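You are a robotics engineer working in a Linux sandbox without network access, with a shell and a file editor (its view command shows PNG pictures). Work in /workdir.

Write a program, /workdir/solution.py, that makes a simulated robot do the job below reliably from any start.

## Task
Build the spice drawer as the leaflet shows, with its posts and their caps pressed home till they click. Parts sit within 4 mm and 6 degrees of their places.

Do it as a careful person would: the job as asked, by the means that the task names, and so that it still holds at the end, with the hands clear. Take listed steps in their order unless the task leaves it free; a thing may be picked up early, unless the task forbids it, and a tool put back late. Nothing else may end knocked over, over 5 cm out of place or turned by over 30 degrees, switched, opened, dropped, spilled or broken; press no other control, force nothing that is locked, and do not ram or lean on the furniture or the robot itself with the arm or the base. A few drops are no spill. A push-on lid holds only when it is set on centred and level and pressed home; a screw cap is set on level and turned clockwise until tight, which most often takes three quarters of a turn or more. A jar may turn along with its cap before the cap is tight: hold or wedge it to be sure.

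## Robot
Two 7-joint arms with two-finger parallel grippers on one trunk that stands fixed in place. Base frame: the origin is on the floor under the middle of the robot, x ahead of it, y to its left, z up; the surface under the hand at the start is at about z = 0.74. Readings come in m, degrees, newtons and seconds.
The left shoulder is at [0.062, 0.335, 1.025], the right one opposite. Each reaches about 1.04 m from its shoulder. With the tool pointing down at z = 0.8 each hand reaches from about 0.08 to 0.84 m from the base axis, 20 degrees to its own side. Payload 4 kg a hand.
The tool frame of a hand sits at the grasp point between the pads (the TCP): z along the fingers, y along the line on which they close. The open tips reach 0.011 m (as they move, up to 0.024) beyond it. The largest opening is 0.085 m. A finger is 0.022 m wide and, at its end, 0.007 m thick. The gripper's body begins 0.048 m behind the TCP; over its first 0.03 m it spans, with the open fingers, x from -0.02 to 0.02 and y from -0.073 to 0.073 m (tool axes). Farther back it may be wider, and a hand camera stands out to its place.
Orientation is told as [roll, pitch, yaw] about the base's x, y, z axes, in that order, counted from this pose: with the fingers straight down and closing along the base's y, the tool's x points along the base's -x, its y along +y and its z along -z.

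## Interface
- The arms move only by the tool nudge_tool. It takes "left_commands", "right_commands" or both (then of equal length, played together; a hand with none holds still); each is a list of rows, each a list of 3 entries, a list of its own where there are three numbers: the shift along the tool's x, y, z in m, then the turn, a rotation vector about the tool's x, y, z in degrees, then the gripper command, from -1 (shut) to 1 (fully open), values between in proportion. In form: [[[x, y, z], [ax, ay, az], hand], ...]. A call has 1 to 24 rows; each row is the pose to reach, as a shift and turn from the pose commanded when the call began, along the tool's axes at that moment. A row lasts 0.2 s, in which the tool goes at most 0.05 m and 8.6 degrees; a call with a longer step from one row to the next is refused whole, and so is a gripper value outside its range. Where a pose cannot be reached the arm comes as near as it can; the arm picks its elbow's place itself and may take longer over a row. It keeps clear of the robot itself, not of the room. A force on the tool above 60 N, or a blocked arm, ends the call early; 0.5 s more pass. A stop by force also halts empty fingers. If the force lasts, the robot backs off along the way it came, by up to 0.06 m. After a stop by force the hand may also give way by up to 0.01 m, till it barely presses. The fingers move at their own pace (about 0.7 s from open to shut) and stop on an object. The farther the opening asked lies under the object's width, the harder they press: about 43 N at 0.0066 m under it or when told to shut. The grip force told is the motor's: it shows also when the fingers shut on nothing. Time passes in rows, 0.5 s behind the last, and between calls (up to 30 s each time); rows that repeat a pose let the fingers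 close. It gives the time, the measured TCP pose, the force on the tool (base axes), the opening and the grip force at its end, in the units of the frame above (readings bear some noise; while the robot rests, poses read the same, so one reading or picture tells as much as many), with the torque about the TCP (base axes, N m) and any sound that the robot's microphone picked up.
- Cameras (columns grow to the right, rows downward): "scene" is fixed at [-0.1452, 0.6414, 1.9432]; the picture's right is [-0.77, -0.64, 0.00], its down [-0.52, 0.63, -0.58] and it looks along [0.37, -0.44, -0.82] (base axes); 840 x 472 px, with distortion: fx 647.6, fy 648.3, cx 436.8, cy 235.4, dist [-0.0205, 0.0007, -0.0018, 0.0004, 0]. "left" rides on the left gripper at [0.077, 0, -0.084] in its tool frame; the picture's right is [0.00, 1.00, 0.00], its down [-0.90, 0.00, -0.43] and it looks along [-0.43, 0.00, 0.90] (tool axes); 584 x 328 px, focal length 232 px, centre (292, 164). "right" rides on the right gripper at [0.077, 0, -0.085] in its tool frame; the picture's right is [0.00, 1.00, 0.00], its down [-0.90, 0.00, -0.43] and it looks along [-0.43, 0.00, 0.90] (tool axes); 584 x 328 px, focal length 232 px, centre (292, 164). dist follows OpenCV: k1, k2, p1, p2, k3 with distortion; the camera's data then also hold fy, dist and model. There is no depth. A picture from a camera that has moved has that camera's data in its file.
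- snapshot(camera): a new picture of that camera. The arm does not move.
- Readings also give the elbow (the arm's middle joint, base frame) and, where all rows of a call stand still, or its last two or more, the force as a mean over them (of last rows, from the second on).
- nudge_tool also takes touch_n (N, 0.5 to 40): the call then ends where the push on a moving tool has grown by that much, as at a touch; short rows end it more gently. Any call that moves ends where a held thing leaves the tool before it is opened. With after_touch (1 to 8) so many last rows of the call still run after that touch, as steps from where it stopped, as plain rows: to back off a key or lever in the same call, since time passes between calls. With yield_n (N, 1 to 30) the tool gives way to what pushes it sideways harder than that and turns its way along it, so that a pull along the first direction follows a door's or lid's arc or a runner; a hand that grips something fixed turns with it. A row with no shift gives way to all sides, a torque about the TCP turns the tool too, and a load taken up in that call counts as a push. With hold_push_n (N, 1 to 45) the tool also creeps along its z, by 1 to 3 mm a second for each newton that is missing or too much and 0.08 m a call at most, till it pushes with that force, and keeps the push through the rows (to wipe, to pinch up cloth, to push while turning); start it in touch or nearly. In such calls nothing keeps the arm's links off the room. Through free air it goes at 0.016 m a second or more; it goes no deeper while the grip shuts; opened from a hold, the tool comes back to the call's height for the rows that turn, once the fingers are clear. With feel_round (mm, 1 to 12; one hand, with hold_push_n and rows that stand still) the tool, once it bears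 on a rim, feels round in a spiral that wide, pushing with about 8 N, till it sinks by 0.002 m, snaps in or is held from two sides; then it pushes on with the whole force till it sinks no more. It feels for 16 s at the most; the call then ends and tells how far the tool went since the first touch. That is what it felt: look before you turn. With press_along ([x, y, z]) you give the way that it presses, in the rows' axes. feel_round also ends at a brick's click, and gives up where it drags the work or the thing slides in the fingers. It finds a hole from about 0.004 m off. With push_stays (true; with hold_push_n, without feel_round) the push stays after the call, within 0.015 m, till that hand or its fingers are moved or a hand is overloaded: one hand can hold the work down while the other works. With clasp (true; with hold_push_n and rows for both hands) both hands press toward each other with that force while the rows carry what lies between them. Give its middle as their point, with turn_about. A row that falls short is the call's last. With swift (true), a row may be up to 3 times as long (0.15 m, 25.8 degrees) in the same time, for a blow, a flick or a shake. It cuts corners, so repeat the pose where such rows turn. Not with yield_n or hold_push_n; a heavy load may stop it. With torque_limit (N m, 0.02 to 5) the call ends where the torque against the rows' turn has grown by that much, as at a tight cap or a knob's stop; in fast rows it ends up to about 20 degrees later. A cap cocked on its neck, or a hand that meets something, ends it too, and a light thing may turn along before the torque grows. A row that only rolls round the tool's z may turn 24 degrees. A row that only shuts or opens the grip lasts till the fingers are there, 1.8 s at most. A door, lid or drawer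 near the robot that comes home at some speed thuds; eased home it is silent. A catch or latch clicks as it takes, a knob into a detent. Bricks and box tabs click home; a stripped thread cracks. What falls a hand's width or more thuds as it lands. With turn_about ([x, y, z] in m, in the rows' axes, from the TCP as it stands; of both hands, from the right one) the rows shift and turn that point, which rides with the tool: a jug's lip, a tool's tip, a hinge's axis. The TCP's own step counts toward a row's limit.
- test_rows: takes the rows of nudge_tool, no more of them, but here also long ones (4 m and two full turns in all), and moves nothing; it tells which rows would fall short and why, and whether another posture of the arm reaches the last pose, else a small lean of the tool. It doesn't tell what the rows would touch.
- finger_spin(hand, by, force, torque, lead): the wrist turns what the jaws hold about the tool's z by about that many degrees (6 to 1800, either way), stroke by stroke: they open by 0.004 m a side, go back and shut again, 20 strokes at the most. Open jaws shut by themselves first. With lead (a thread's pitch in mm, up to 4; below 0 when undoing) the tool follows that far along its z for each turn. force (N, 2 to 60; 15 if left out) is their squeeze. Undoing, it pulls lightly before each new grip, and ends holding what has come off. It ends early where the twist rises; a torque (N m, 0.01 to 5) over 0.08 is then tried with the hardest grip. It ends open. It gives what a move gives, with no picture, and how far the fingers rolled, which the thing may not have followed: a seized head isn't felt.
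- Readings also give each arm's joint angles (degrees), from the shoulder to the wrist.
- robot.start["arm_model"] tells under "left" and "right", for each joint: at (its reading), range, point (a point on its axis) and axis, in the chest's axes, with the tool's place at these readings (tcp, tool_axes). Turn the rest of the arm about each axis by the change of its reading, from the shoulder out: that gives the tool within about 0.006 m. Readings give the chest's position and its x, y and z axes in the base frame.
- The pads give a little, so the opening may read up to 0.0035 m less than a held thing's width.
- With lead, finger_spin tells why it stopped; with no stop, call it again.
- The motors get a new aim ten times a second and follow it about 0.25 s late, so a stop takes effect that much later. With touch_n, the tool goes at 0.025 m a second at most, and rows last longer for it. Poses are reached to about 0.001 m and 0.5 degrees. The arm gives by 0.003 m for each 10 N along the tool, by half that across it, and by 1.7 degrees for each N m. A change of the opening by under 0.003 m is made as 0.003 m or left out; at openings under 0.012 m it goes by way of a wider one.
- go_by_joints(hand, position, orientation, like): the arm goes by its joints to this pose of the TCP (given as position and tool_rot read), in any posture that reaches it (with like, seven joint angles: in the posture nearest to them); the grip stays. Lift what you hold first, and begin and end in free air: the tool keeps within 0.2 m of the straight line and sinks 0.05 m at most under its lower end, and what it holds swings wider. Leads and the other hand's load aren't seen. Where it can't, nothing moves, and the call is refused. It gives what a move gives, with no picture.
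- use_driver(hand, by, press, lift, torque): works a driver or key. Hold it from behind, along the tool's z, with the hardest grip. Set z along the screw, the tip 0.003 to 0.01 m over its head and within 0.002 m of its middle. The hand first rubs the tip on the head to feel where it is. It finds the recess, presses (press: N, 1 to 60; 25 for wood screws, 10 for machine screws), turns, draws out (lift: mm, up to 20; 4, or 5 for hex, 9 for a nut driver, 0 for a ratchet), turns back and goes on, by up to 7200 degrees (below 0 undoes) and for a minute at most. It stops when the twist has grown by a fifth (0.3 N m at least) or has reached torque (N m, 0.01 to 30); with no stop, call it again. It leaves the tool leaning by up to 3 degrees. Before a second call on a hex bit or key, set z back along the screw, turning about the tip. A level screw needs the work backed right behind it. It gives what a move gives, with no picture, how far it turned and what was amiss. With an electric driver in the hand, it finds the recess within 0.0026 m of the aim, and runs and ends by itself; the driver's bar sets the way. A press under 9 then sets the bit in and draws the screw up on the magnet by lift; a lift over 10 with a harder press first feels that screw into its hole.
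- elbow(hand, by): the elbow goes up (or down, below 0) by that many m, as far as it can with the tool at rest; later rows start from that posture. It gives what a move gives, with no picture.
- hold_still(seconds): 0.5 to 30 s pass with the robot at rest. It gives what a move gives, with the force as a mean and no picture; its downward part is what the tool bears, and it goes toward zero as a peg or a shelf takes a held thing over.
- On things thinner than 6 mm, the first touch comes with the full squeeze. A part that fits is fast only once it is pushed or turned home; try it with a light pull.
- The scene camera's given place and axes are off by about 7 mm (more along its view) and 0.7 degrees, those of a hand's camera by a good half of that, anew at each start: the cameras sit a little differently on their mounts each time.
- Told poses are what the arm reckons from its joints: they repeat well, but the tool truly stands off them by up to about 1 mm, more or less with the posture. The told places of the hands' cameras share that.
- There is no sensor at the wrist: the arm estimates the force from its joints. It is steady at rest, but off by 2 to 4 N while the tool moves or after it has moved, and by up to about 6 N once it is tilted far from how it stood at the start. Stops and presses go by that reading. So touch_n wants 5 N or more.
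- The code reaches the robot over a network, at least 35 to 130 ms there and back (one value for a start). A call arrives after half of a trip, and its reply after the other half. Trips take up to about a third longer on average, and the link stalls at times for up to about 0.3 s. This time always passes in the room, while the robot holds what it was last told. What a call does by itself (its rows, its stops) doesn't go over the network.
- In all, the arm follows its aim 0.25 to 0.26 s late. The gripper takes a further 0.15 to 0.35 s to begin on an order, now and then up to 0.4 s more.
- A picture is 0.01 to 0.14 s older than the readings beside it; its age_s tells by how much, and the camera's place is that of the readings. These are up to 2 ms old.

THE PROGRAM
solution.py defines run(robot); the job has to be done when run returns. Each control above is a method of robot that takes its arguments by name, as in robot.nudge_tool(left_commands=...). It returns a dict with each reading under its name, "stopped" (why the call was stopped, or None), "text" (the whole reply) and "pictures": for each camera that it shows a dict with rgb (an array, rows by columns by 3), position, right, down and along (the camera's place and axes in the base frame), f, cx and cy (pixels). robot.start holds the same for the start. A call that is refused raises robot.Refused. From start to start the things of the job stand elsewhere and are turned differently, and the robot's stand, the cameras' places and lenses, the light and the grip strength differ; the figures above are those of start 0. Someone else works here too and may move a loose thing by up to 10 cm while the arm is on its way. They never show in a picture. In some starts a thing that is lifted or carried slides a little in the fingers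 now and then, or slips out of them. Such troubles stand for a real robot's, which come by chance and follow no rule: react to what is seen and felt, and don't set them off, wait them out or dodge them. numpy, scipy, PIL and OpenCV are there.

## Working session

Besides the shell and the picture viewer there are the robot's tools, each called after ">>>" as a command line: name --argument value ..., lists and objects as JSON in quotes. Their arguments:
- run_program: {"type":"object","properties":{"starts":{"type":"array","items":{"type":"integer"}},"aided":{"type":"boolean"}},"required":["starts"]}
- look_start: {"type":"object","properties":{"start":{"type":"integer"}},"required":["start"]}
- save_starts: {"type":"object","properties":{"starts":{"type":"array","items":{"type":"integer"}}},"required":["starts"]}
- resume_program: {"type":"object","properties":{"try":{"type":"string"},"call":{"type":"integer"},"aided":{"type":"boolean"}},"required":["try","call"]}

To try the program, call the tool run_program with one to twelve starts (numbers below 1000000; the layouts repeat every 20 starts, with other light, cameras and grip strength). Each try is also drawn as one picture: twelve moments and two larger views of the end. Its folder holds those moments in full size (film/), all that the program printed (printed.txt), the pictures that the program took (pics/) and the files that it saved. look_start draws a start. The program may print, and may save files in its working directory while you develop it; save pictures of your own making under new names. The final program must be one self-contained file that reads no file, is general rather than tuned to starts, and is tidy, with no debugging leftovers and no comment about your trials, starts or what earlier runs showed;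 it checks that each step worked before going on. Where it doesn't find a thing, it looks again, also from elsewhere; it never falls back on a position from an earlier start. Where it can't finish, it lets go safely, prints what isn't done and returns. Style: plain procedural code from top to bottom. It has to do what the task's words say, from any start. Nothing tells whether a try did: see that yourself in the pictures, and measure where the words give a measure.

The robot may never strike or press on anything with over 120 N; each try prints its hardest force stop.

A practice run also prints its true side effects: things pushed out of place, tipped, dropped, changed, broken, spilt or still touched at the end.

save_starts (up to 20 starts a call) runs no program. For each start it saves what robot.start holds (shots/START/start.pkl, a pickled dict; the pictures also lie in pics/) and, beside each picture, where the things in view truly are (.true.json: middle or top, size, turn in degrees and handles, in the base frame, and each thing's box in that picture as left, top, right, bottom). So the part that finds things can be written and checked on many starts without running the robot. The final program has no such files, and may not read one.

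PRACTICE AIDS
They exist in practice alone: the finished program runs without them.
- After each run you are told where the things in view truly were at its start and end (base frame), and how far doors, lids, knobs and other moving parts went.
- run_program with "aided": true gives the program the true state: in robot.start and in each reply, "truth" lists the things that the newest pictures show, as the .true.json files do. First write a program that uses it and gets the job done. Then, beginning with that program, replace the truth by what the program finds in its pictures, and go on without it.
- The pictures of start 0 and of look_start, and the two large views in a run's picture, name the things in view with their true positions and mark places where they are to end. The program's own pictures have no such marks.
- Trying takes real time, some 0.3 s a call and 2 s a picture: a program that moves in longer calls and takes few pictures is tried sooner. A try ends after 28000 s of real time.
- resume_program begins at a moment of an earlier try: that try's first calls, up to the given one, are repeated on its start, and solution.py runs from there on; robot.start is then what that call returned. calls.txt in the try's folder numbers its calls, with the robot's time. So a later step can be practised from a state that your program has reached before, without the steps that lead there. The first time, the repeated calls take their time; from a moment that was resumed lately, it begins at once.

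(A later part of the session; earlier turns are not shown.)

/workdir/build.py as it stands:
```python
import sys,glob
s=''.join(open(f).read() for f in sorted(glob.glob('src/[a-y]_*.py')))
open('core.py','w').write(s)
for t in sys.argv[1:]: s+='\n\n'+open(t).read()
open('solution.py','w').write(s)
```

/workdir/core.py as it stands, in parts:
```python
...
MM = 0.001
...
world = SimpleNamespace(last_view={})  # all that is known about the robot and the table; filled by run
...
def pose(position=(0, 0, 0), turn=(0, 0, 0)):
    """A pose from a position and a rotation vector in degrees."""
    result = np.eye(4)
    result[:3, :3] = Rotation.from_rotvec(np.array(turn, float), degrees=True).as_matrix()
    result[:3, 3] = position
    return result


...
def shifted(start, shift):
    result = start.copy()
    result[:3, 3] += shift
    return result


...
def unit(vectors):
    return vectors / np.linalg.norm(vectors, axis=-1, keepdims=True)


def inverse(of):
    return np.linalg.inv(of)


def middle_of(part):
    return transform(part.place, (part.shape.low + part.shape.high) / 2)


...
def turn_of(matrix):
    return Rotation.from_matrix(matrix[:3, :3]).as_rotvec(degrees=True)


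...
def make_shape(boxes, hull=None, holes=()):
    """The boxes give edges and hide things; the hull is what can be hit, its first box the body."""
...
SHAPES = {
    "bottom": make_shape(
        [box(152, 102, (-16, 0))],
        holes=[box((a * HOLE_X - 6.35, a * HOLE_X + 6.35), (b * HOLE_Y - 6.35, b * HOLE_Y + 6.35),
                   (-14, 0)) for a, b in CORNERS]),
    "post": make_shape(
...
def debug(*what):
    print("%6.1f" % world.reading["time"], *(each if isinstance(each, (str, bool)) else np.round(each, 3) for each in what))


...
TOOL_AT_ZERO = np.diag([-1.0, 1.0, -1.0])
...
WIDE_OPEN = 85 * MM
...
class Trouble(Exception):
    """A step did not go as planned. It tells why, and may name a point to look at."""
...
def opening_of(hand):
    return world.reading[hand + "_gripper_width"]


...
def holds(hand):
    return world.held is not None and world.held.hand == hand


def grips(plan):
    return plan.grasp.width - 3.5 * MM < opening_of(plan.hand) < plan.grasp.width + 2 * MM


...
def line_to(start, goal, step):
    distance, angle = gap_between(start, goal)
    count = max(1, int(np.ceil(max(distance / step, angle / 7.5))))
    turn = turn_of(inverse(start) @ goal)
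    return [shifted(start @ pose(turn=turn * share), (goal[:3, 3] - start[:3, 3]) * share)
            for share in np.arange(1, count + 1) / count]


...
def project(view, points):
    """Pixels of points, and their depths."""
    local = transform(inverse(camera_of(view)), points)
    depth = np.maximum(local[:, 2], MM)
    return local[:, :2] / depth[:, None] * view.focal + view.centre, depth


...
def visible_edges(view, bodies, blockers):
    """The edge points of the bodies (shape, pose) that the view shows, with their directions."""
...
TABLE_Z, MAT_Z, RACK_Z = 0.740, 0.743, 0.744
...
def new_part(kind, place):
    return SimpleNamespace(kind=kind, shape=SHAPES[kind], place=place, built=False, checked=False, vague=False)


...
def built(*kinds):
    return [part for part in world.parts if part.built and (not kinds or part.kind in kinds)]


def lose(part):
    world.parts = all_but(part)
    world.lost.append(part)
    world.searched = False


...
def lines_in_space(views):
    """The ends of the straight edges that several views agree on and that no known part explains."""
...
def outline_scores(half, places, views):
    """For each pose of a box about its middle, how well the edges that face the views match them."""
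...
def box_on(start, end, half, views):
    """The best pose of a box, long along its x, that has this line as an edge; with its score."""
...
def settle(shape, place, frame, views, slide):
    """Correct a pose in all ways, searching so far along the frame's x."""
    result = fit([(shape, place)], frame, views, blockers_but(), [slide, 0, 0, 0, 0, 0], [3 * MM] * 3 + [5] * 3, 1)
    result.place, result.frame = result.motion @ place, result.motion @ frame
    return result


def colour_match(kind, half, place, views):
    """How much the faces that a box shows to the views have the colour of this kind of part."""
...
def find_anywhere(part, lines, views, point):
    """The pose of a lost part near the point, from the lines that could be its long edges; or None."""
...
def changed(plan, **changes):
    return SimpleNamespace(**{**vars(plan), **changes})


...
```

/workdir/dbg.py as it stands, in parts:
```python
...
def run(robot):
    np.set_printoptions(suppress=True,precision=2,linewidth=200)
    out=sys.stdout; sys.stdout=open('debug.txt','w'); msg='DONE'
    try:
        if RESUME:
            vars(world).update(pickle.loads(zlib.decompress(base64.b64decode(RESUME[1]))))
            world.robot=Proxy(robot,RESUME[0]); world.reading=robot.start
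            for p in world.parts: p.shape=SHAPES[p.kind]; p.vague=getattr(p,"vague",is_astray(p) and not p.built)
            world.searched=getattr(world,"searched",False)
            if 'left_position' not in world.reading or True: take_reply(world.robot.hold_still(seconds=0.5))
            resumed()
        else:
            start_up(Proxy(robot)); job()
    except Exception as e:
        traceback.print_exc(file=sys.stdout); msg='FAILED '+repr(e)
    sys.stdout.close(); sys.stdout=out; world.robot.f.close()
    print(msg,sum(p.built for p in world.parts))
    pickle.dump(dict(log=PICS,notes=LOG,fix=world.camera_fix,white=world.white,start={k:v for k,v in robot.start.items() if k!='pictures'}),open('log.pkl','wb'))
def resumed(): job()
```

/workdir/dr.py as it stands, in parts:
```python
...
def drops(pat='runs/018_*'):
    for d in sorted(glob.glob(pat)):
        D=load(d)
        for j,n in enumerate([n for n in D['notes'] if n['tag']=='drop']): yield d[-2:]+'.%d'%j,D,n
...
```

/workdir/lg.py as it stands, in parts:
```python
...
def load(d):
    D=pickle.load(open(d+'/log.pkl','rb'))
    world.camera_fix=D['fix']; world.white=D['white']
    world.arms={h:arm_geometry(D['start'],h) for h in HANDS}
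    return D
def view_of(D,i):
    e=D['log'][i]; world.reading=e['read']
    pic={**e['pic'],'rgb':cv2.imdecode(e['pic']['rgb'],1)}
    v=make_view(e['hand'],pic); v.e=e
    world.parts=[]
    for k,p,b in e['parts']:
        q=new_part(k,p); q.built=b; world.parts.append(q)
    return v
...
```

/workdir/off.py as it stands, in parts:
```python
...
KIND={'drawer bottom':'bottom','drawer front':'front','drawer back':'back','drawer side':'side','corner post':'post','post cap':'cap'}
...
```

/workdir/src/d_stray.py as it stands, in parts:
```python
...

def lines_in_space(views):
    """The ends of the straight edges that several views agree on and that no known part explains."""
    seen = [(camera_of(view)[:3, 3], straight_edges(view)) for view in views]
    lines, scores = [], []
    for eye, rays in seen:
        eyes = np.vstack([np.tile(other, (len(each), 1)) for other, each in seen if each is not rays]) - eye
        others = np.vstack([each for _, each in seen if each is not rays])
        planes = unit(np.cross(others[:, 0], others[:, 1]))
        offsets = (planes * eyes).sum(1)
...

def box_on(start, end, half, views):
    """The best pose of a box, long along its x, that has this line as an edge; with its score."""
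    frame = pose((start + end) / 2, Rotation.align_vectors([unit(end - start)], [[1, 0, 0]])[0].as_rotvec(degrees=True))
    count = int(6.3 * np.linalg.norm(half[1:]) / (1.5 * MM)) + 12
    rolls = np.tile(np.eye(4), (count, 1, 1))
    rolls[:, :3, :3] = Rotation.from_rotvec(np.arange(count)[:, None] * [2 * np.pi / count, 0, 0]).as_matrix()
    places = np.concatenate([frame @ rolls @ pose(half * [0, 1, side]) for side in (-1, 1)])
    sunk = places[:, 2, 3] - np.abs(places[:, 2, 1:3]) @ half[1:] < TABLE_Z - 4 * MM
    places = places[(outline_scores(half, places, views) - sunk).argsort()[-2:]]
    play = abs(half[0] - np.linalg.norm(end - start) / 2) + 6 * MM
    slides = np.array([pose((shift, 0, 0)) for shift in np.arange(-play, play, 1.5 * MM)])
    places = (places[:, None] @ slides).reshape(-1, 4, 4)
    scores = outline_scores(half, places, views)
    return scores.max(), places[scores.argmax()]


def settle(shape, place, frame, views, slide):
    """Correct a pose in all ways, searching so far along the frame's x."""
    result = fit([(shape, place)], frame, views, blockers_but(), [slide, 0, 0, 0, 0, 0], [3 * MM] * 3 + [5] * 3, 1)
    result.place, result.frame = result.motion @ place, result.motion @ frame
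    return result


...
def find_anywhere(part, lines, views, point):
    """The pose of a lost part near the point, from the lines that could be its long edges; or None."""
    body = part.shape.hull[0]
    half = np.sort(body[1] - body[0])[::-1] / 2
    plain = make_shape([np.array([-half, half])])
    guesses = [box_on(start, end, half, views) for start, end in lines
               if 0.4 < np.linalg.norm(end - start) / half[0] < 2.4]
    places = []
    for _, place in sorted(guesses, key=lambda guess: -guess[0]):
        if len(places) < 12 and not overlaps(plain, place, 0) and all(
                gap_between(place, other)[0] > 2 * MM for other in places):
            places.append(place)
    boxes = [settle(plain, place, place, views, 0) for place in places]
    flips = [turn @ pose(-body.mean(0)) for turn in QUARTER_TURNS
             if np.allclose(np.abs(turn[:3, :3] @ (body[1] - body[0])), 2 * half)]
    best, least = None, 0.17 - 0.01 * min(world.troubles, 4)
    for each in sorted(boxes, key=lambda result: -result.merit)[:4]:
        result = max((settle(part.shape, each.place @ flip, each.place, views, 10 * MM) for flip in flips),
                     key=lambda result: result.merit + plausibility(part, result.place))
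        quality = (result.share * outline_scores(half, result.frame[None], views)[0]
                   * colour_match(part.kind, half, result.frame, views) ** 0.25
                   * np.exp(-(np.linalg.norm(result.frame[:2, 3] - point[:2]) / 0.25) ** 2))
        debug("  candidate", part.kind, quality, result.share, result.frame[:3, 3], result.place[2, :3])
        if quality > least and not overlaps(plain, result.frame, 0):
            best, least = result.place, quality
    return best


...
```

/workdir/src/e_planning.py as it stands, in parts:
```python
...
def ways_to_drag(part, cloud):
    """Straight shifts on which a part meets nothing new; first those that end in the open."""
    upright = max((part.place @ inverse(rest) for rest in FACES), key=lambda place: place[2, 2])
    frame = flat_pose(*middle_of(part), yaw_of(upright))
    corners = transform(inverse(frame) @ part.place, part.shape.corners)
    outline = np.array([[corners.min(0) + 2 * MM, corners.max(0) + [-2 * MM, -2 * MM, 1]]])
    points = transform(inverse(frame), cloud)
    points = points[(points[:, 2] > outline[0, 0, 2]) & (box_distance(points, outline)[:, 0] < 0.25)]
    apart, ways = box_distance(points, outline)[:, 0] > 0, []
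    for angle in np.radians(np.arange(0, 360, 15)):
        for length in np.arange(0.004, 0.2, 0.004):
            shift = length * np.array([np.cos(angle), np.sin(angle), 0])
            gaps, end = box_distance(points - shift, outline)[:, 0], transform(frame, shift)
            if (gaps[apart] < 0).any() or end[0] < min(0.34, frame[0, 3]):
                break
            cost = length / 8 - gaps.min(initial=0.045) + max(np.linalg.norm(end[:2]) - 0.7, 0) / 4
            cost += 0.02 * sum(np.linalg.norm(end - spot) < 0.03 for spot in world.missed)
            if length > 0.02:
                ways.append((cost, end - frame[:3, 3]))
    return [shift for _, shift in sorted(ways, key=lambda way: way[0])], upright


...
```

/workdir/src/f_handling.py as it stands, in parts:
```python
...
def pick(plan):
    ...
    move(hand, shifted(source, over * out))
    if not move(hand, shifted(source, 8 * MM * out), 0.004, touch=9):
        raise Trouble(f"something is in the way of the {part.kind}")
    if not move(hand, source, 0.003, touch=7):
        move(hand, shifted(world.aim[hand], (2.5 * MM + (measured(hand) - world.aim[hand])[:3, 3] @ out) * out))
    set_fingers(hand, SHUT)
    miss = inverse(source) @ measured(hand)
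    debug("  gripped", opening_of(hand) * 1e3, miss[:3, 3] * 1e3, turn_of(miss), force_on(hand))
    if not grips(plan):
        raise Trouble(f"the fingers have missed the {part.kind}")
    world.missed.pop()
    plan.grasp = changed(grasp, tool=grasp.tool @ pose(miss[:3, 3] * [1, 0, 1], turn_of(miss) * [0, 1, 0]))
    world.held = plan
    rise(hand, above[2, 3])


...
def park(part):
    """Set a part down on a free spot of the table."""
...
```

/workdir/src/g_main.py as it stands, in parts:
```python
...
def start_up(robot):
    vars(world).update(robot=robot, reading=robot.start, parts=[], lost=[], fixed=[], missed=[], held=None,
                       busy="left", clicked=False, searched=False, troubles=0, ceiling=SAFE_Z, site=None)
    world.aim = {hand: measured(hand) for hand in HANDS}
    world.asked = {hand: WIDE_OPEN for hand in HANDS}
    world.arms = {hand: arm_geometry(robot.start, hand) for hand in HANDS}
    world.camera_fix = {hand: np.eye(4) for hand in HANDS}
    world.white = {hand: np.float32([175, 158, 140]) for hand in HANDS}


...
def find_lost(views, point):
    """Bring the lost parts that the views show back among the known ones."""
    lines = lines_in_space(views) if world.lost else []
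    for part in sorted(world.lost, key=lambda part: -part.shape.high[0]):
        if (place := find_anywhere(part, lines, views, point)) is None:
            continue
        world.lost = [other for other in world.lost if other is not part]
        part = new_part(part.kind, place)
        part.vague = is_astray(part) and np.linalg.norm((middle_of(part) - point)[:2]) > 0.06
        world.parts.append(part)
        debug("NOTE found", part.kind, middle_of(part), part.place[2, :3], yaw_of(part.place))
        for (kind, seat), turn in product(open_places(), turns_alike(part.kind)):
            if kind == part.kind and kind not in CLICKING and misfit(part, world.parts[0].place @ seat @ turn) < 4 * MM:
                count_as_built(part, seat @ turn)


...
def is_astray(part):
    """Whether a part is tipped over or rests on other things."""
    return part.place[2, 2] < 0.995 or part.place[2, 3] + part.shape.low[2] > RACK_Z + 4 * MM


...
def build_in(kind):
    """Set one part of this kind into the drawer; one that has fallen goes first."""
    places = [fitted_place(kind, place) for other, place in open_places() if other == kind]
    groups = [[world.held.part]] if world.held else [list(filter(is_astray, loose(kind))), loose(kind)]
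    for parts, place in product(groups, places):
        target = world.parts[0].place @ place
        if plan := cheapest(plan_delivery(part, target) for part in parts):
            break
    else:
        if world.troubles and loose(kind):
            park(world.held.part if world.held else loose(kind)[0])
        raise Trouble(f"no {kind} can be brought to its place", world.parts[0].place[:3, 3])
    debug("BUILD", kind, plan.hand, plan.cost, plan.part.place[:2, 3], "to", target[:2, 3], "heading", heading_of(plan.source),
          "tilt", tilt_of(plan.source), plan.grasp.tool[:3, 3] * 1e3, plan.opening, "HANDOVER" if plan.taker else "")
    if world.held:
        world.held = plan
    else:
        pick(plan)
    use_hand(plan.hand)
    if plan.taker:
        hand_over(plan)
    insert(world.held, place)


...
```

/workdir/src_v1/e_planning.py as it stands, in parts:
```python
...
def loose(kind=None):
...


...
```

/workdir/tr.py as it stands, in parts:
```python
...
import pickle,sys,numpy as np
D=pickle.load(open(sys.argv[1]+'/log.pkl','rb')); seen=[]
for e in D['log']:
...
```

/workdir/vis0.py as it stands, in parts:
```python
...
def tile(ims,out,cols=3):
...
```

```bash
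cd /workdir && export OMP_NUM_THREADS=1 OPENBLAS_NUM_THREADS=1 && cat > fc.py <<'E'
# finder cases: (name, run, first, last, kind, point, extra known, truth centre, truth tilt)
from lg import *
from off import KIND
import core
def truth_of(D,a,b,kind,c):
    T=[t for e in D['log'][a:b] for t in e['truth'] or [] if KIND.get(t['name'],t['name'])==kind]
    return min(T,key=lambda t:np.linalg.norm(np.array(t['centre'])-c),default=None)
def old_cases():
    from dr import drops
    rows={(t,n):(k,r) for f in('fa.pkl','fb.pkl') for t,n,k,e,r in pickle.load(open(f,'rb')) if t=='P'}
    C=[]
    for name,D,n in drops():
        if name[-1]=='0': known=[]
        k,r=rows['P',name]; c=middle_of(new_part(k,r.place)); t=truth_of(D,n['first'],n['last'],k,c)
        ok=t is not None and np.linalg.norm(c-t['centre'])<0.03
        C.append((name,'runs/018_start'+name[:2],n['first'],n['last'],k,n['at'][:3,3],list(known),np.array(t['centre']) if ok else c,t['tilt'] if ok else None)); known.append((k,r.place))
    D=load('runs/020_start69')
    for a in (0,14,21,28,35,42):
        t=truth_of(D,a,a+7,'short divider',np.array([.7,-.19,.75]))
        C.append(('69.%d'%a,'runs/020_start69',a,a+7,'short divider',np.array(t['centre']),[],np.array(t['centre']),t['tilt']))
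    return C
if __name__=='__main__':
    if sys.argv[1]=='make': pickle.dump(old_cases(),open('fcases.pkl','wb')); sys.exit()
    C=pickle.load(open('fcases.pkl','rb')); half=int(sys.argv[1]); last=None; Q=[]
    core.debug=lambda *w: Q.append(w[2]) if 'candidate' in w[0] else None
    world.troubles=0; world.held=None
    for i,(name,run,a,b,kind,point,known,c,tilt) in enumerate(C):
        if (i%2!=half if not sys.argv[2:] else not any(name.startswith(s) for s in sys.argv[2:])): continue
        if run!=last: D=load(run); last=run
        V=[view_of(D,j) for j in range(a,b)]
        world.parts+=[new_part(*k) for k in known]; Q.clear(); t=time.time()
        p=find_anywhere(new_part(kind,pose(point)),lines_in_space(V),V,point)
        if p is None: print(name,kind,'NONE',np.round(Q,2),flush=True); continue
        q=new_part(kind,p); e=np.linalg.norm(middle_of(q)-c)*1e3; ti=np.degrees(np.arccos(np.clip(p[2,2],-1,1)))
        bad=e>4 or tilt is not None and abs(ti-tilt)>4 and kind!='post'
        q1=max(Q); world.parts.append(q); Q.clear(); find_anywhere(new_part(kind,pose(point)),lines_in_space(V),V,point)
        print('%-6s %-13s err %5.1f tilt %3.0f/%s q %.2f neg %.2f %.0fs'%(name,kind,e,ti,tilt,q1,max(Q,default=0),time.time()-t),'BAD' if bad else '',flush=True)
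E
python3 fc.py make && (python3 fc.py 0 > f0.txt & python3 fc.py 1 > f1.txt; wait); sort f0.txt f1.txt
```

```text
69.0   short divider err   8.8 tilt  80/57 q 0.24 neg 0.16 20s BAD
69.14  short divider err   8.3 tilt  81/57 q 0.25 neg 0.10 18s BAD
69.21  short divider err   1.5 tilt  57/57 q 0.38 neg 0.13 18s 
69.28  short divider err   1.4 tilt  56/57 q 0.43 neg 0.17 18s 
69.35  short divider err   1.6 tilt  64/64 q 0.38 neg 0.18 17s 
69.42  short divider err   1.2 tilt  64/65 q 0.40 neg 0.11 17s 
80.0   post          err   0.4 tilt   0/0 q 0.28 neg 0.07 35s 
80.1   post          err   0.6 tilt  90/90 q 0.33 neg 0.07 34s 
83.0   post          err   0.0 tilt   0/None q 0.36 neg 0.06 28s 
84.0   post          err   0.9 tilt   0/0 q 0.36 neg 0.08 34s 
85.0   front         err   0.7 tilt  92/93 q 0.54 neg 0.04 16s 
85.1   back          err   0.6 tilt  80/80 q 0.68 neg 0.02 14s 
85.2   side          err   1.0 tilt  46/46 q 0.22 neg 0.04 17s 
85.3   short divider err   1.1 tilt   0/0 q 0.45 neg 0.12 15s 
85.4   short divider err   1.4 tilt  96/96 q 0.25 neg 0.06 17s 
85.5   short divider err   1.4 tilt   0/0 q 0.45 neg 0.15 15s 
85.6   long divider  err   0.3 tilt   2/2 q 0.57 neg 0.07 20s 
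85.7   long rail     err   0.7 tilt   1/0 q 0.46 neg 0.03 16s 
86.0   front         err   0.8 tilt  90/90 q 0.55 neg 0.02 19s 
86.1   side          err   0.7 tilt   0/0 q 0.51 neg 0.10 24s 
86.2   side          err   1.1 tilt  90/90 q 0.42 neg 0.11 23s 
86.3   short divider err   0.2 tilt  12/12 q 0.34 neg 0.16 21s 
86.4   short divider err   1.1 tilt   0/0 q 0.46 neg 0.11 25s 
86.5   short divider err   0.8 tilt  89/90 q 0.63 neg 0.17 24s 
86.6   long divider  err   0.5 tilt  23/23 q 0.46 neg 0.06 17s 
86.7   long rail     err   0.8 tilt   2/2 q 0.49 neg 0.02 17s 
88.0   long rail     err   0.3 tilt   1/0 q 0.43 neg 0.09 17s 
89.0   short divider err   1.1 tilt   0/0 q 0.43 neg 0.14 22s 
89.1   short divider err   0.3 tilt  91/91 q 0.53 neg 0.11 21s 
89.2   short divider err   1.0 tilt   0/0 q 0.48 neg 0.06 19s 
89.3   long divider  err   0.9 tilt   0/0 q 0.56 neg 0.09 13s 
89.4   long rail     err   0.6 tilt  24/24 q 0.28 neg 0.08 17s 
89.5   long rail     err   0.3 tilt  22/22 q 0.42 neg 0.29 19s 
89.6   short rail    err   0.7 tilt   5/0 q 0.39 neg 0.10 23s BAD
89.7   short rail    err   0.6 tilt  65/65 q 0.27 neg 0.29 21s 
91.0   long divider  err   0.7 tilt  90/91 q 0.52 neg 0.04 15s 
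91.1   long rail     err   0.4 tilt   0/0 q 0.48 neg 0.02 12s 
91.2   long rail     err   1.0 tilt   0/0 q 0.47 neg 0.05 13s 
91.3   short rail    err   0.8 tilt   4/4 q 0.43 neg 0.03 19s 
91.4   short rail    err   0.4 tilt   2/0 q 0.31 neg 0.09 19s 
91.5   cap           err   0.0 tilt   1/None q 0.48 neg 0.11 22s 
91.6   cap           err   0.0 tilt   1/None q 0.37 neg 0.10 20s 
```

```bash
cd /workdir && export OMP_NUM_THREADS=1 OPENBLAS_NUM_THREADS=1 && cat > t37.py <<'E'
from fc import *
C=pickle.load(open('fcases.pkl','rb')); name,run,a,b,kind,point,known,c,tilt=[x for x in C if x[0]=='69.0'][0]
D=load(run); V=[view_of(D,j) for j in range(a,b)]; world.troubles=0
body=SHAPES[kind].hull[0]; half=np.sort(body[1]-body[0])[::-1]/2
L=lines_in_space(V)
for s,e in L:
    if np.linalg.norm((s+e)/2-c)<0.1 and np.linalg.norm(e-s)>0.03:
        sc,p=box_on(s,e,half,V); print(s*1e3,e*1e3,'%.2f'%sc,p[:3,3]*1e3,p[2,:3])
true=pose(c,(-33,0,0))
for d in (0,-1,1):
  r=settle(make_shape([np.array([-half,half])]),shifted(true,[0,0,d*MM]),true,V,0); print('true',outline_scores(half,true[None],V),outline_scores(half,r.place[None],V),r.share,r.merit,r.place[:3,3],r.place[2,:3])
  for rot in ((90,0,0),(-90,0,0)):
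    q=settle(SHAPES[kind],r.place@pose(turn=rot)@pose(-body.mean(0)),r.place,V,0.01); print(q.share,q.merit,q.count,colour_match(kind,half,q.frame,V))
E
python3 t37.py
```

```text
[ 653.62 -300.39  762.26] [ 653.51 -266.95  761.18] 0.33 [ 627.54 -293.1   775.01] [-0.03  0.52  0.85]
[ 653.24 -254.38  762.39] [ 653.36 -221.3   762.09] 0.33 [ 624.16 -294.16  765.98] [-0.01  0.2   0.98]
[ 578.06 -153.74  761.89] [ 685.03 -153.37  760.72] 0.42 [ 640.79 -143.71  788.61] [-0.01  0.97  0.26]
[ 736.33 -221.52  762.46] [ 736.76 -253.95  761.23] 0.21 [ 708.47 -293.95  763.76] [-0.04  0.22 -0.97]
[ 687.4  -211.42  773.83] [ 717.46 -211.88  771.44] 0.39 [ 659.52 -182.74  769.06] [-0.08 -0.32  0.94]
[ 635.13 -142.24  769.69] [ 586.92 -141.9   769.15] 0.40 [ 640.12 -139.01  798.67] [-0.01  1.   -0.03]
[ 684.6  -211.83  772.56] [ 719.86 -211.31  773.27] 0.41 [ 660.07 -183.64  766.41] [ 0.02 -0.28  0.96]
[ 722.62 -211.71  770.82] [ 664.96 -211.61  772.07] 0.43 [ 659.9  -182.92  767.21] [ 0.02 -0.25 -0.97]
[ 696.36 -157.88  772.56] [ 659.29 -157.54  771.  ] 0.33 [ 660.31 -185.82  764.11] [-0.04 -0.15  0.99]
[ 591.34 -141.91  769.69] [ 657.35 -142.3   771.99] 0.35 [ 640.37 -139.03  800.35] [0.03 1.   0.02]
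[ 563.46 -141.83  766.87] [ 608.83 -142.14  767.59] 0.45 [ 638.9  -137.82  796.82] [0.02 1.   0.07]
[ 536.2  -157.76  767.7 ] [ 726.81 -156.83  770.71] 0.43 [ 643.2  -146.15  796.3 ] [0.02 0.95 0.3 ]
[ 650.11 -150.    793.69] [ 683.6  -150.06  792.61] 0.26 [ 659.92 -178.81  789.06] [-0.03 -0.23 -0.97]
[ 706.09 -149.99  793.21] [ 571.11 -150.27  791.43] 0.36 [ 636.22 -150.96  821.39] [-0.01  1.   -0.06]
[ 706.35 -142.34  769.59] [ 635.37 -142.34  770.02] 0.48 [ 639.55 -138.48  798.84] [ 0.01  1.   -0.05]
[ 622.51 -158.08  772.37] [ 582.1  -157.16  768.89] 0.35 [ 634.82 -147.31  800.43] [-0.09  0.95 -0.3 ]
[ 580.91 -211.52  770.33] [ 622.83 -211.64  769.81] 0.42 [ 659.37 -182.79  766.4 ] [-0.01 -0.19  0.98]
[ 614.18 -208.58  777.87] [ 655.34 -209.19  776.67] 0.43 [ 660.43 -182.1   766.07] [-0.03 -0.28  0.96]
[ 709.03 -142.87  768.09] [ 561.83 -141.87  765.84] 0.45 [ 638.91 -137.73  795.75] [-0.02  1.   -0.07]
[ 590.77 -211.22  771.03] [ 638.97 -211.59  773.77] 0.43 [ 660.98 -183.2   769.36] [ 0.06 -0.28  0.96]
[ 533.01 -153.59  756.58] [ 735.06 -154.57  762.14] 0.38 [ 635.29 -143.    786.32] [0.03 0.95 0.3 ]
[ 635.47 -212.25  771.42] [ 585.09 -211.84  773.43] 0.39 [ 659.56 -183.78  765.4 ] [ 0.04 -0.26 -0.97]
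[ 662.43 -208.83  781.09] [ 732.2  -208.85  779.92] 0.40 [ 660.52 -182.18  769.4 ] [-0.02 -0.32  0.95]
[ 609.97 -209.15  779.23] [ 650.52 -209.45  779.75] 0.42 [ 660.35 -182.36  769.43] [ 0.01 -0.28  0.96]
[ 608.27 -209.9   776.75] [ 644.46 -209.65  778.91] 0.44 [ 660.45 -182.89  768.13] [ 0.06 -0.32  0.94]
[ 657.9  -227.11  747.62] [ 657.77 -257.67  747.96] 0.26 [ 686.66 -301.81  747.19] [ 0.01 -0.13  0.99]
[ 640.03 -157.83  771.72] [ 580.46 -157.83  771.05] 0.43 [ 644.15 -146.41  798.55] [-0.01  0.95 -0.31]
[ 582.57 -212.43  770.38] [ 587.17 -278.57  777.58] 0.22 [ 605.31 -215.53  752.29] [ 0.11 -0.56  0.82]
[ 749.47 -212.32  775.9 ] [ 662.   -211.45  770.64] 0.32 [ 663.67 -183.1   764.17] [-0.06 -0.14 -0.99]
[ 657.59 -260.12  750.32] [ 657.64 -301.44  748.54] 0.25 [ 629.3  -301.69  741.88] [-0.04 -0.14 -0.99]
[ 652.8  -256.    745.66] [ 653.34 -220.44  747.27] 0.25 [ 623.12 -300.3   741.22] [0.05 0.   1.  ]
[ 736.11 -142.92  757.61] [ 736.78 -141.38  789.28] 0.22 [ 742.43 -111.66  810.75] [ 1.   -0.05  0.02]
[ 656.48 -217.52  751.66] [ 657.01 -255.97  751.9 ] 0.26 [ 628.64 -300.38  749.49] [ 0.01 -0.01 -1.  ]
[ 657.43 -259.36  748.29] [ 658.59 -292.26  746.  ] 0.18 [ 656.08 -294.86  774.88] [-0.07  1.   -0.  ]
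[ 722.04 -149.91  860.15] [ 724.27 -150.58  788.92] 0.17 [ 733.77 -123.15  827.48] [-1.   -0.    0.03]
[ 740.57 -140.52  833.39] [ 735.54 -143.03  755.85] 0.24 [ 738.22 -111.86  820.34] [-1.   -0.03 -0.06]
[ 640.97 -161.85  749.47] [ 582.3 -161.9  750. ] 0.23 [ 662.98 -142.27  770.82] [ 0.01  0.8  -0.61]
[ 588.5  -215.28  807.88] [ 576.67 -210.91  766.91] 0.19 [ 605.  -248.4  846.8] [-0.96 -0.12  0.27]
[ 680.15 -188.27  849.65] [ 645.92 -188.67  848.79] 0.17 [ 665.03 -164.08  833.36] [-0.03 -0.47 -0.88]
[ 657.64 -162.41  752.31] [ 594.34 -162.36  752.51] 0.23 [ 637.43 -148.62  778.02] [ 0.    0.92 -0.4 ]
[ 616.86 -254.32  824.11] [ 616.22 -207.29  823.01] 0.20 [ 645.51 -221.41  822.43] [-0.02 -0.12 -0.99]
[ 735.93 -255.89  747.64] [ 735.61 -222.42  745.93] 0.14 [ 710.49 -294.89  763.1 ] [-0.05  0.54  0.84]
true [0.42] [0.51] 0.7650273224043715 247.32000000000002 [ 0.66 -0.19  0.76] [ 0.   -0.55  0.84]
0.7480136208853575 380.08000000000004 881 0.6750155667181339
0.6334478808705613 276.64000000000004 873 0.6753041311421561
true [0.42] [0.51] 0.7632058287795993 246.32000000000002 [ 0.66 -0.19  0.76] [ 0.   -0.54  0.84]
0.7468785471055619 379.08000000000004 881 0.6752246369210816
0.6334478808705613 276.64000000000004 873 0.6753041387459227
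true [0.42] [0.51] 0.7632058287795993 246.32000000000002 [ 0.66 -0.19  0.76] [ 0.   -0.55  0.84]
0.7468785471055619 379.08000000000004 881 0.6752023123057278
0.6323024054982818 275.64000000000004 873 0.6748981713449034
```

```bash
cd /workdir && export OMP_NUM_THREADS=1 OPENBLAS_NUM_THREADS=1 && python3 - <<'E'
def sub(f,a,b,n=1):
    s=open(f).read(); assert s.count(a)>=1,(f,a); open(f,'w').write(s.replace(a,b,n))
s=open('src/d_stray.py').read()
a=s.index('def box_on('); b=s.index('def settle(')
s=s[:a]+'''def boxes_on(start, end, half, views):
    """The best poses of a box, long along its x, that has this line as an edge; each with its score."""
    along = Rotation.align_vectors([unit(end - start)], [[1, 0, 0]])[0].as_rotvec(degrees=True)
    count = int(6.3 * np.linalg.norm(half[1:]) / (1.5 * MM)) + 12
    rolls = np.tile(np.eye(4), (count, 1, 1))
    rolls[:, :3, :3] = Rotation.from_rotvec(np.arange(count)[:, None] * [2 * np.pi / count, 0, 0]).as_matrix()
    places = np.concatenate([pose((start + end) / 2, along) @ rolls @ pose(half * [0, 1, side]) for side in (-1, 1)])
    sunk = places[:, 2, 3] - np.abs(places[:, 2, 1:3]) @ half[1:] < TABLE_Z - 4 * MM
    scores = outline_scores(half, places, views) - sunk
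    scores[(scores < np.roll(scores, 1)) | (scores < np.roll(scores, -1))] = -1
    play = abs(half[0] - np.linalg.norm(end - start) / 2) + 6 * MM
    slides = np.array([pose((shift, 0, 0)) for shift in np.arange(-play, play, 1.5 * MM)])
    for place in places[scores.argsort()[-5:]]:
        scores = outline_scores(half, place @ slides, views)
        yield scores.max(), place @ slides[scores.argmax()]


'''+s[b:]
open('src/d_stray.py','w').write(s)
sub('src/d_stray.py','''    guesses = [box_on(start, end, half, views) for start, end in lines
               if 0.4 < np.linalg.norm(end - start) / half[0] < 2.4]
''','''    guesses = [guess for start, end in lines if 0.4 < np.linalg.norm(end - start) / half[0] < 2.4
               for guess in boxes_on(start, end, half, views)]
''')
sub('src/d_stray.py','len(places) < 12 and','len(places) < 20 and')
sub('src/d_stray.py','[0] > 2 * MM for other in places','[0] > 4 * MM for other in places')
E
python3 build.py dbg.py; (python3 fc.py 0 > g0.txt & python3 fc.py 1 > g1.txt; wait); sort f0.txt f1.txt | awk '{print $1,$(NF-3-($NF=="BAD"))}' > fq.txt; sort g0.txt g1.txt | join - fq.txt | awk '{q=0; for(i=1;i<=NF;i++) if($i=="q") q=$(i+1); if (/BAD|NONE/ || q-$NF>0.02 || $NF-q>0.02) print}'; sort g0.txt g1.txt | grep -o "neg [0-9.]*" | sort | tail -8 | tr '\n' ' '
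```

```text
Still running in the background as job /tmp/bash_jobs.1000/601e2aaf4e57 (pid 6012).
```

```bash
cat /tmp/bash_jobs.1000/601e2aaf4e57/stdout /tmp/bash_jobs.1000/601e2aaf4e57/stderr
```

```text
69.0 short divider err 1.8 tilt 57/57 q 0.35 neg 0.23 30s 0.24
69.14 short divider err 1.6 tilt 57/57 q 0.38 neg 0.22 27s 0.25
86.5 short divider err 0.8 tilt 89/90 q 0.65 neg 0.17 33s 0.63
89.6 short rail err 0.8 tilt 5/0 q 0.39 neg 0.05 33s BAD 0.39
neg 0.19 neg 0.22 neg 0.23 neg 0.23 neg 0.28 neg 0.29 neg 0.29 neg 0.35 
```

```bash
cd /workdir && export OMP_NUM_THREADS=1 OPENBLAS_NUM_THREADS=1 && sort g0.txt g1.txt | awk '{for(i=1;i<=NF;i++) if($i=="neg" && $(i+1)>0.17) print}'; sed -i 's/Q.clear(); find_anywhere(new_part(kind,pose(point)),lines_in_space(V),V,point)/Q.clear(); gh=find_anywhere(new_part(kind,pose(point)),lines_in_space(V),V,point)/; s/,.BAD. if bad else ..,flush/,"BAD" if bad else "","" if gh is None else ("GHOST",middle_of(new_part(kind,gh)),gh[2,:3],c),flush/' fc.py; N=$(sort g0.txt g1.txt | awk '{for(i=1;i<=NF;i++) if($i=="neg" && $(i+1)>0.17) print $1}' | tr '\n' ' '); echo $N; python3 fc.py 0 $N
```

```text
69.0   short divider err   1.8 tilt  57/57 q 0.35 neg 0.23 30s 
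69.14  short divider err   1.6 tilt  57/57 q 0.38 neg 0.22 27s 
69.28  short divider err   1.4 tilt  56/57 q 0.43 neg 0.23 28s 
69.35  short divider err   1.6 tilt  64/64 q 0.38 neg 0.18 29s 
86.2   side          err   1.1 tilt  90/90 q 0.42 neg 0.19 32s 
89.2   short divider err   0.9 tilt   0/0 q 0.48 neg 0.28 26s 
89.3   long divider  err   0.9 tilt   0/0 q 0.56 neg 0.35 18s 
89.5   long rail     err   0.3 tilt  22/22 q 0.42 neg 0.29 24s 
89.7   short rail    err   0.6 tilt  65/65 q 0.27 neg 0.29 31s 
69.0 69.14 69.28 69.35 86.2 89.2 89.3 89.5 89.7
86.2   side          err   1.1 tilt  90/90 q 0.42 neg 0.19 34s  
89.2   short divider err   0.9 tilt   0/0 q 0.48 neg 0.28 29s  
89.3   long divider  err   0.9 tilt   0/0 q 0.56 neg 0.35 21s  
89.5   long rail     err   0.3 tilt  22/22 q 0.42 neg 0.29 29s  ('GHOST', array([0.54, 0.01, 0.77]), array([-0.  , -0.02,  1.  ]), array([0.58, 0.01, 0.81]))
89.7   short rail    err   0.6 tilt  65/65 q 0.27 neg 0.29 33s  ('GHOST', array([0.59, 0.06, 0.81]), array([-0.24, -0.97,  0.01]), array([0.64, 0.1 , 0.8 ]))
69.0   short divider err   1.8 tilt  57/57 q 0.35 neg 0.23 30s  
69.14  short divider err   1.6 tilt  57/57 q 0.38 neg 0.22 26s  
69.28  short divider err   1.4 tilt  56/57 q 0.43 neg 0.23 25s  
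69.35  short divider err   1.6 tilt  64/64 q 0.38 neg 0.18 27s  ('GHOST', array([ 0.75, -0.06,  0.77]), array([-0.  ,  0.1 ,  0.99]), array([ 0.75, -0.18,  0.76]))
```

```bash
cd /workdir && export OMP_NUM_THREADS=1 OPENBLAS_NUM_THREADS=1 && python3 - <<'E'
def sub(f,a,b,n=1):
    s=open(f).read(); assert s.count(a)>=1,(f,a); open(f,'w').write(s.replace(a,b,n))
sub('src/d_stray.py','''def lines_in_space(views):''','''def unexplained(view):
    """The view without the edges of the known parts."""
    points, directions = visible_edges(view, [(part.shape, part.place) for part in world.parts], [])
    strokes = np.stack([project(view, points + side * 6 * MM * directions)[0] for side in (-1, 1)], axis=1)
    return changed(view, edges=cv2.polylines(view.edges.copy(), np.int32(16 * strokes), False, (0, 0), 2, shift=4))


def lines_in_space(views):''')
sub('fc.py',"p=find_anywhere(new_part(kind,pose(point)),lines_in_space(V),V,point)","U=[unexplained(v) for v in V]; p=find_anywhere(new_part(kind,pose(point)),lines_in_space(U),U,point)")
sub('fc.py',"gh=find_anywhere(new_part(kind,pose(point)),lines_in_space(V),V,point)","U=[unexplained(v) for v in V]; gh=find_anywhere(new_part(kind,pose(point)),lines_in_space(U),U,point)")
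E
python3 build.py dbg.py; (timeout 560 python3 fc.py 0 > h0.txt & timeout 560 python3 fc.py 1 > h1.txt; wait); sort g0.txt g1.txt | awk '{for(i=1;i<=NF;i++) if($i=="q") print $1,$(i+1)}' > fq.txt; sort h0.txt h1.txt | join - fq.txt | sed 's/array//g; s/short //; s/long //' | cut -c1-150
```

```text
69.0 divider err 1.9 tilt 57/57 q 0.35 neg 0.03 27s 0.35
69.14 divider err 1.8 tilt 56/57 q 0.36 neg 0.10 25s 0.38
69.21 divider err 1.6 tilt 56/57 q 0.36 neg 0.11 25s 0.38
69.28 divider err 1.4 tilt 56/57 q 0.43 neg 0.17 24s 0.43
69.35 divider err 1.6 tilt 63/64 q 0.34 neg 0.17 25s 0.38
69.42 divider err 1.3 tilt 64/65 q 0.34 neg 0.16 24s 0.40
80.0 post err 0.3 tilt 0/0 q 0.27 neg 0.03 46s 0.28
80.1 post err 0.6 tilt 90/90 q 0.29 neg 0.02 45s 0.33
83.0 post err 0.0 tilt 0/None q 0.32 neg 0.03 34s 0.36
84.0 post err 0.9 tilt 0/0 q 0.36 neg 0.09 43s 0.36
85.0 front err 0.7 tilt 93/93 q 0.46 neg 0.01 20s 0.54
85.1 back err 0.6 tilt 80/80 q 0.57 neg 0.01 18s 0.68
85.2 side NONE [0.03 0.04 0.03 0.03] 0.22
85.3 divider err 1.1 tilt 0/0 q 0.45 neg 0.12 18s 0.45
85.4 divider err 1.4 tilt 96/96 q 0.23 neg 0.05 19s 0.25
85.5 divider err 1.4 tilt 0/0 q 0.45 neg 0.09 19s 0.45
85.6 divider err 0.3 tilt 2/2 q 0.55 neg 0.06 28s 0.57
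85.7 rail err 0.7 tilt 1/0 q 0.46 neg 0.05 23s 0.46
86.0 front err 0.8 tilt 90/90 q 0.52 neg 0.02 25s 0.55
86.1 side err 0.8 tilt 0/0 q 0.51 neg 0.06 28s 0.50
86.2 side err 1.2 tilt 90/90 q 0.37 neg 0.36 31s ('GHOST', ([ 0.69, -0.11, 0.77]), ([ 0.03, -0.25, 0.97]), ([ 0.77, -0.18, 0.76])) 0.42
86.3 divider err 0.0 tilt 13/12 q 0.30 neg 0.06 27s 0.34
86.4 divider err 0.9 tilt 0/0 q 0.40 neg 0.10 31s 0.46
86.5 divider err 0.9 tilt 89/90 q 0.60 neg 0.13 30s 0.65
86.6 divider err 0.5 tilt 23/23 q 0.38 neg 0.04 27s 0.46
86.7 rail err 0.7 tilt 2/2 q 0.34 neg 0.07 27s 0.49
88.0 rail err 0.3 tilt 1/0 q 0.26 neg 0.09 23s 0.43
89.0 divider err 1.1 tilt 0/0 q 0.42 neg 0.14 29s 0.43
89.1 divider err 0.3 tilt 91/91 q 0.47 neg 0.05 28s 0.53
89.2 divider err 0.9 tilt 0/0 q 0.48 neg 0.02 23s 0.48
89.3 divider err 0.9 tilt 0/0 q 0.56 neg 0.09 19s 0.56
89.4 rail err 0.6 tilt 24/24 q 0.20 neg 0.08 25s 0.27
89.5 rail err 0.3 tilt 22/22 q 0.24 neg 0.03 27s 0.42
89.6 rail err 0.5 tilt 2/0 q 0.29 neg 0.04 31s 0.39
89.7 rail err 0.7 tilt 65/65 q 0.23 neg 0.20 29s ('GHOST', ([0.59, 0.06, 0.81]), ([-0.25, -0.97, 0.02]), ([0.64, 0.1 , 0.8 ])) 0.27
91.0 divider err 0.7 tilt 90/91 q 0.43 neg 0.04 20s 0.52
91.1 rail err 0.4 tilt 0/0 q 0.48 neg 0.02 18s 0.48
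91.2 rail err 0.9 tilt 0/0 q 0.47 neg 0.05 19s 0.47
91.3 rail err 0.8 tilt 4/4 q 0.25 neg 0.03 28s 0.43
91.4 rail err 0.6 tilt 3/0 q 0.30 neg 0.08 29s 0.30
91.5 cap err 0.0 tilt 1/None q 0.46 neg 0.11 28s 0.48
91.6 cap err 0.0 tilt 1/None q 0.37 neg 0.03 26s 0.37
```

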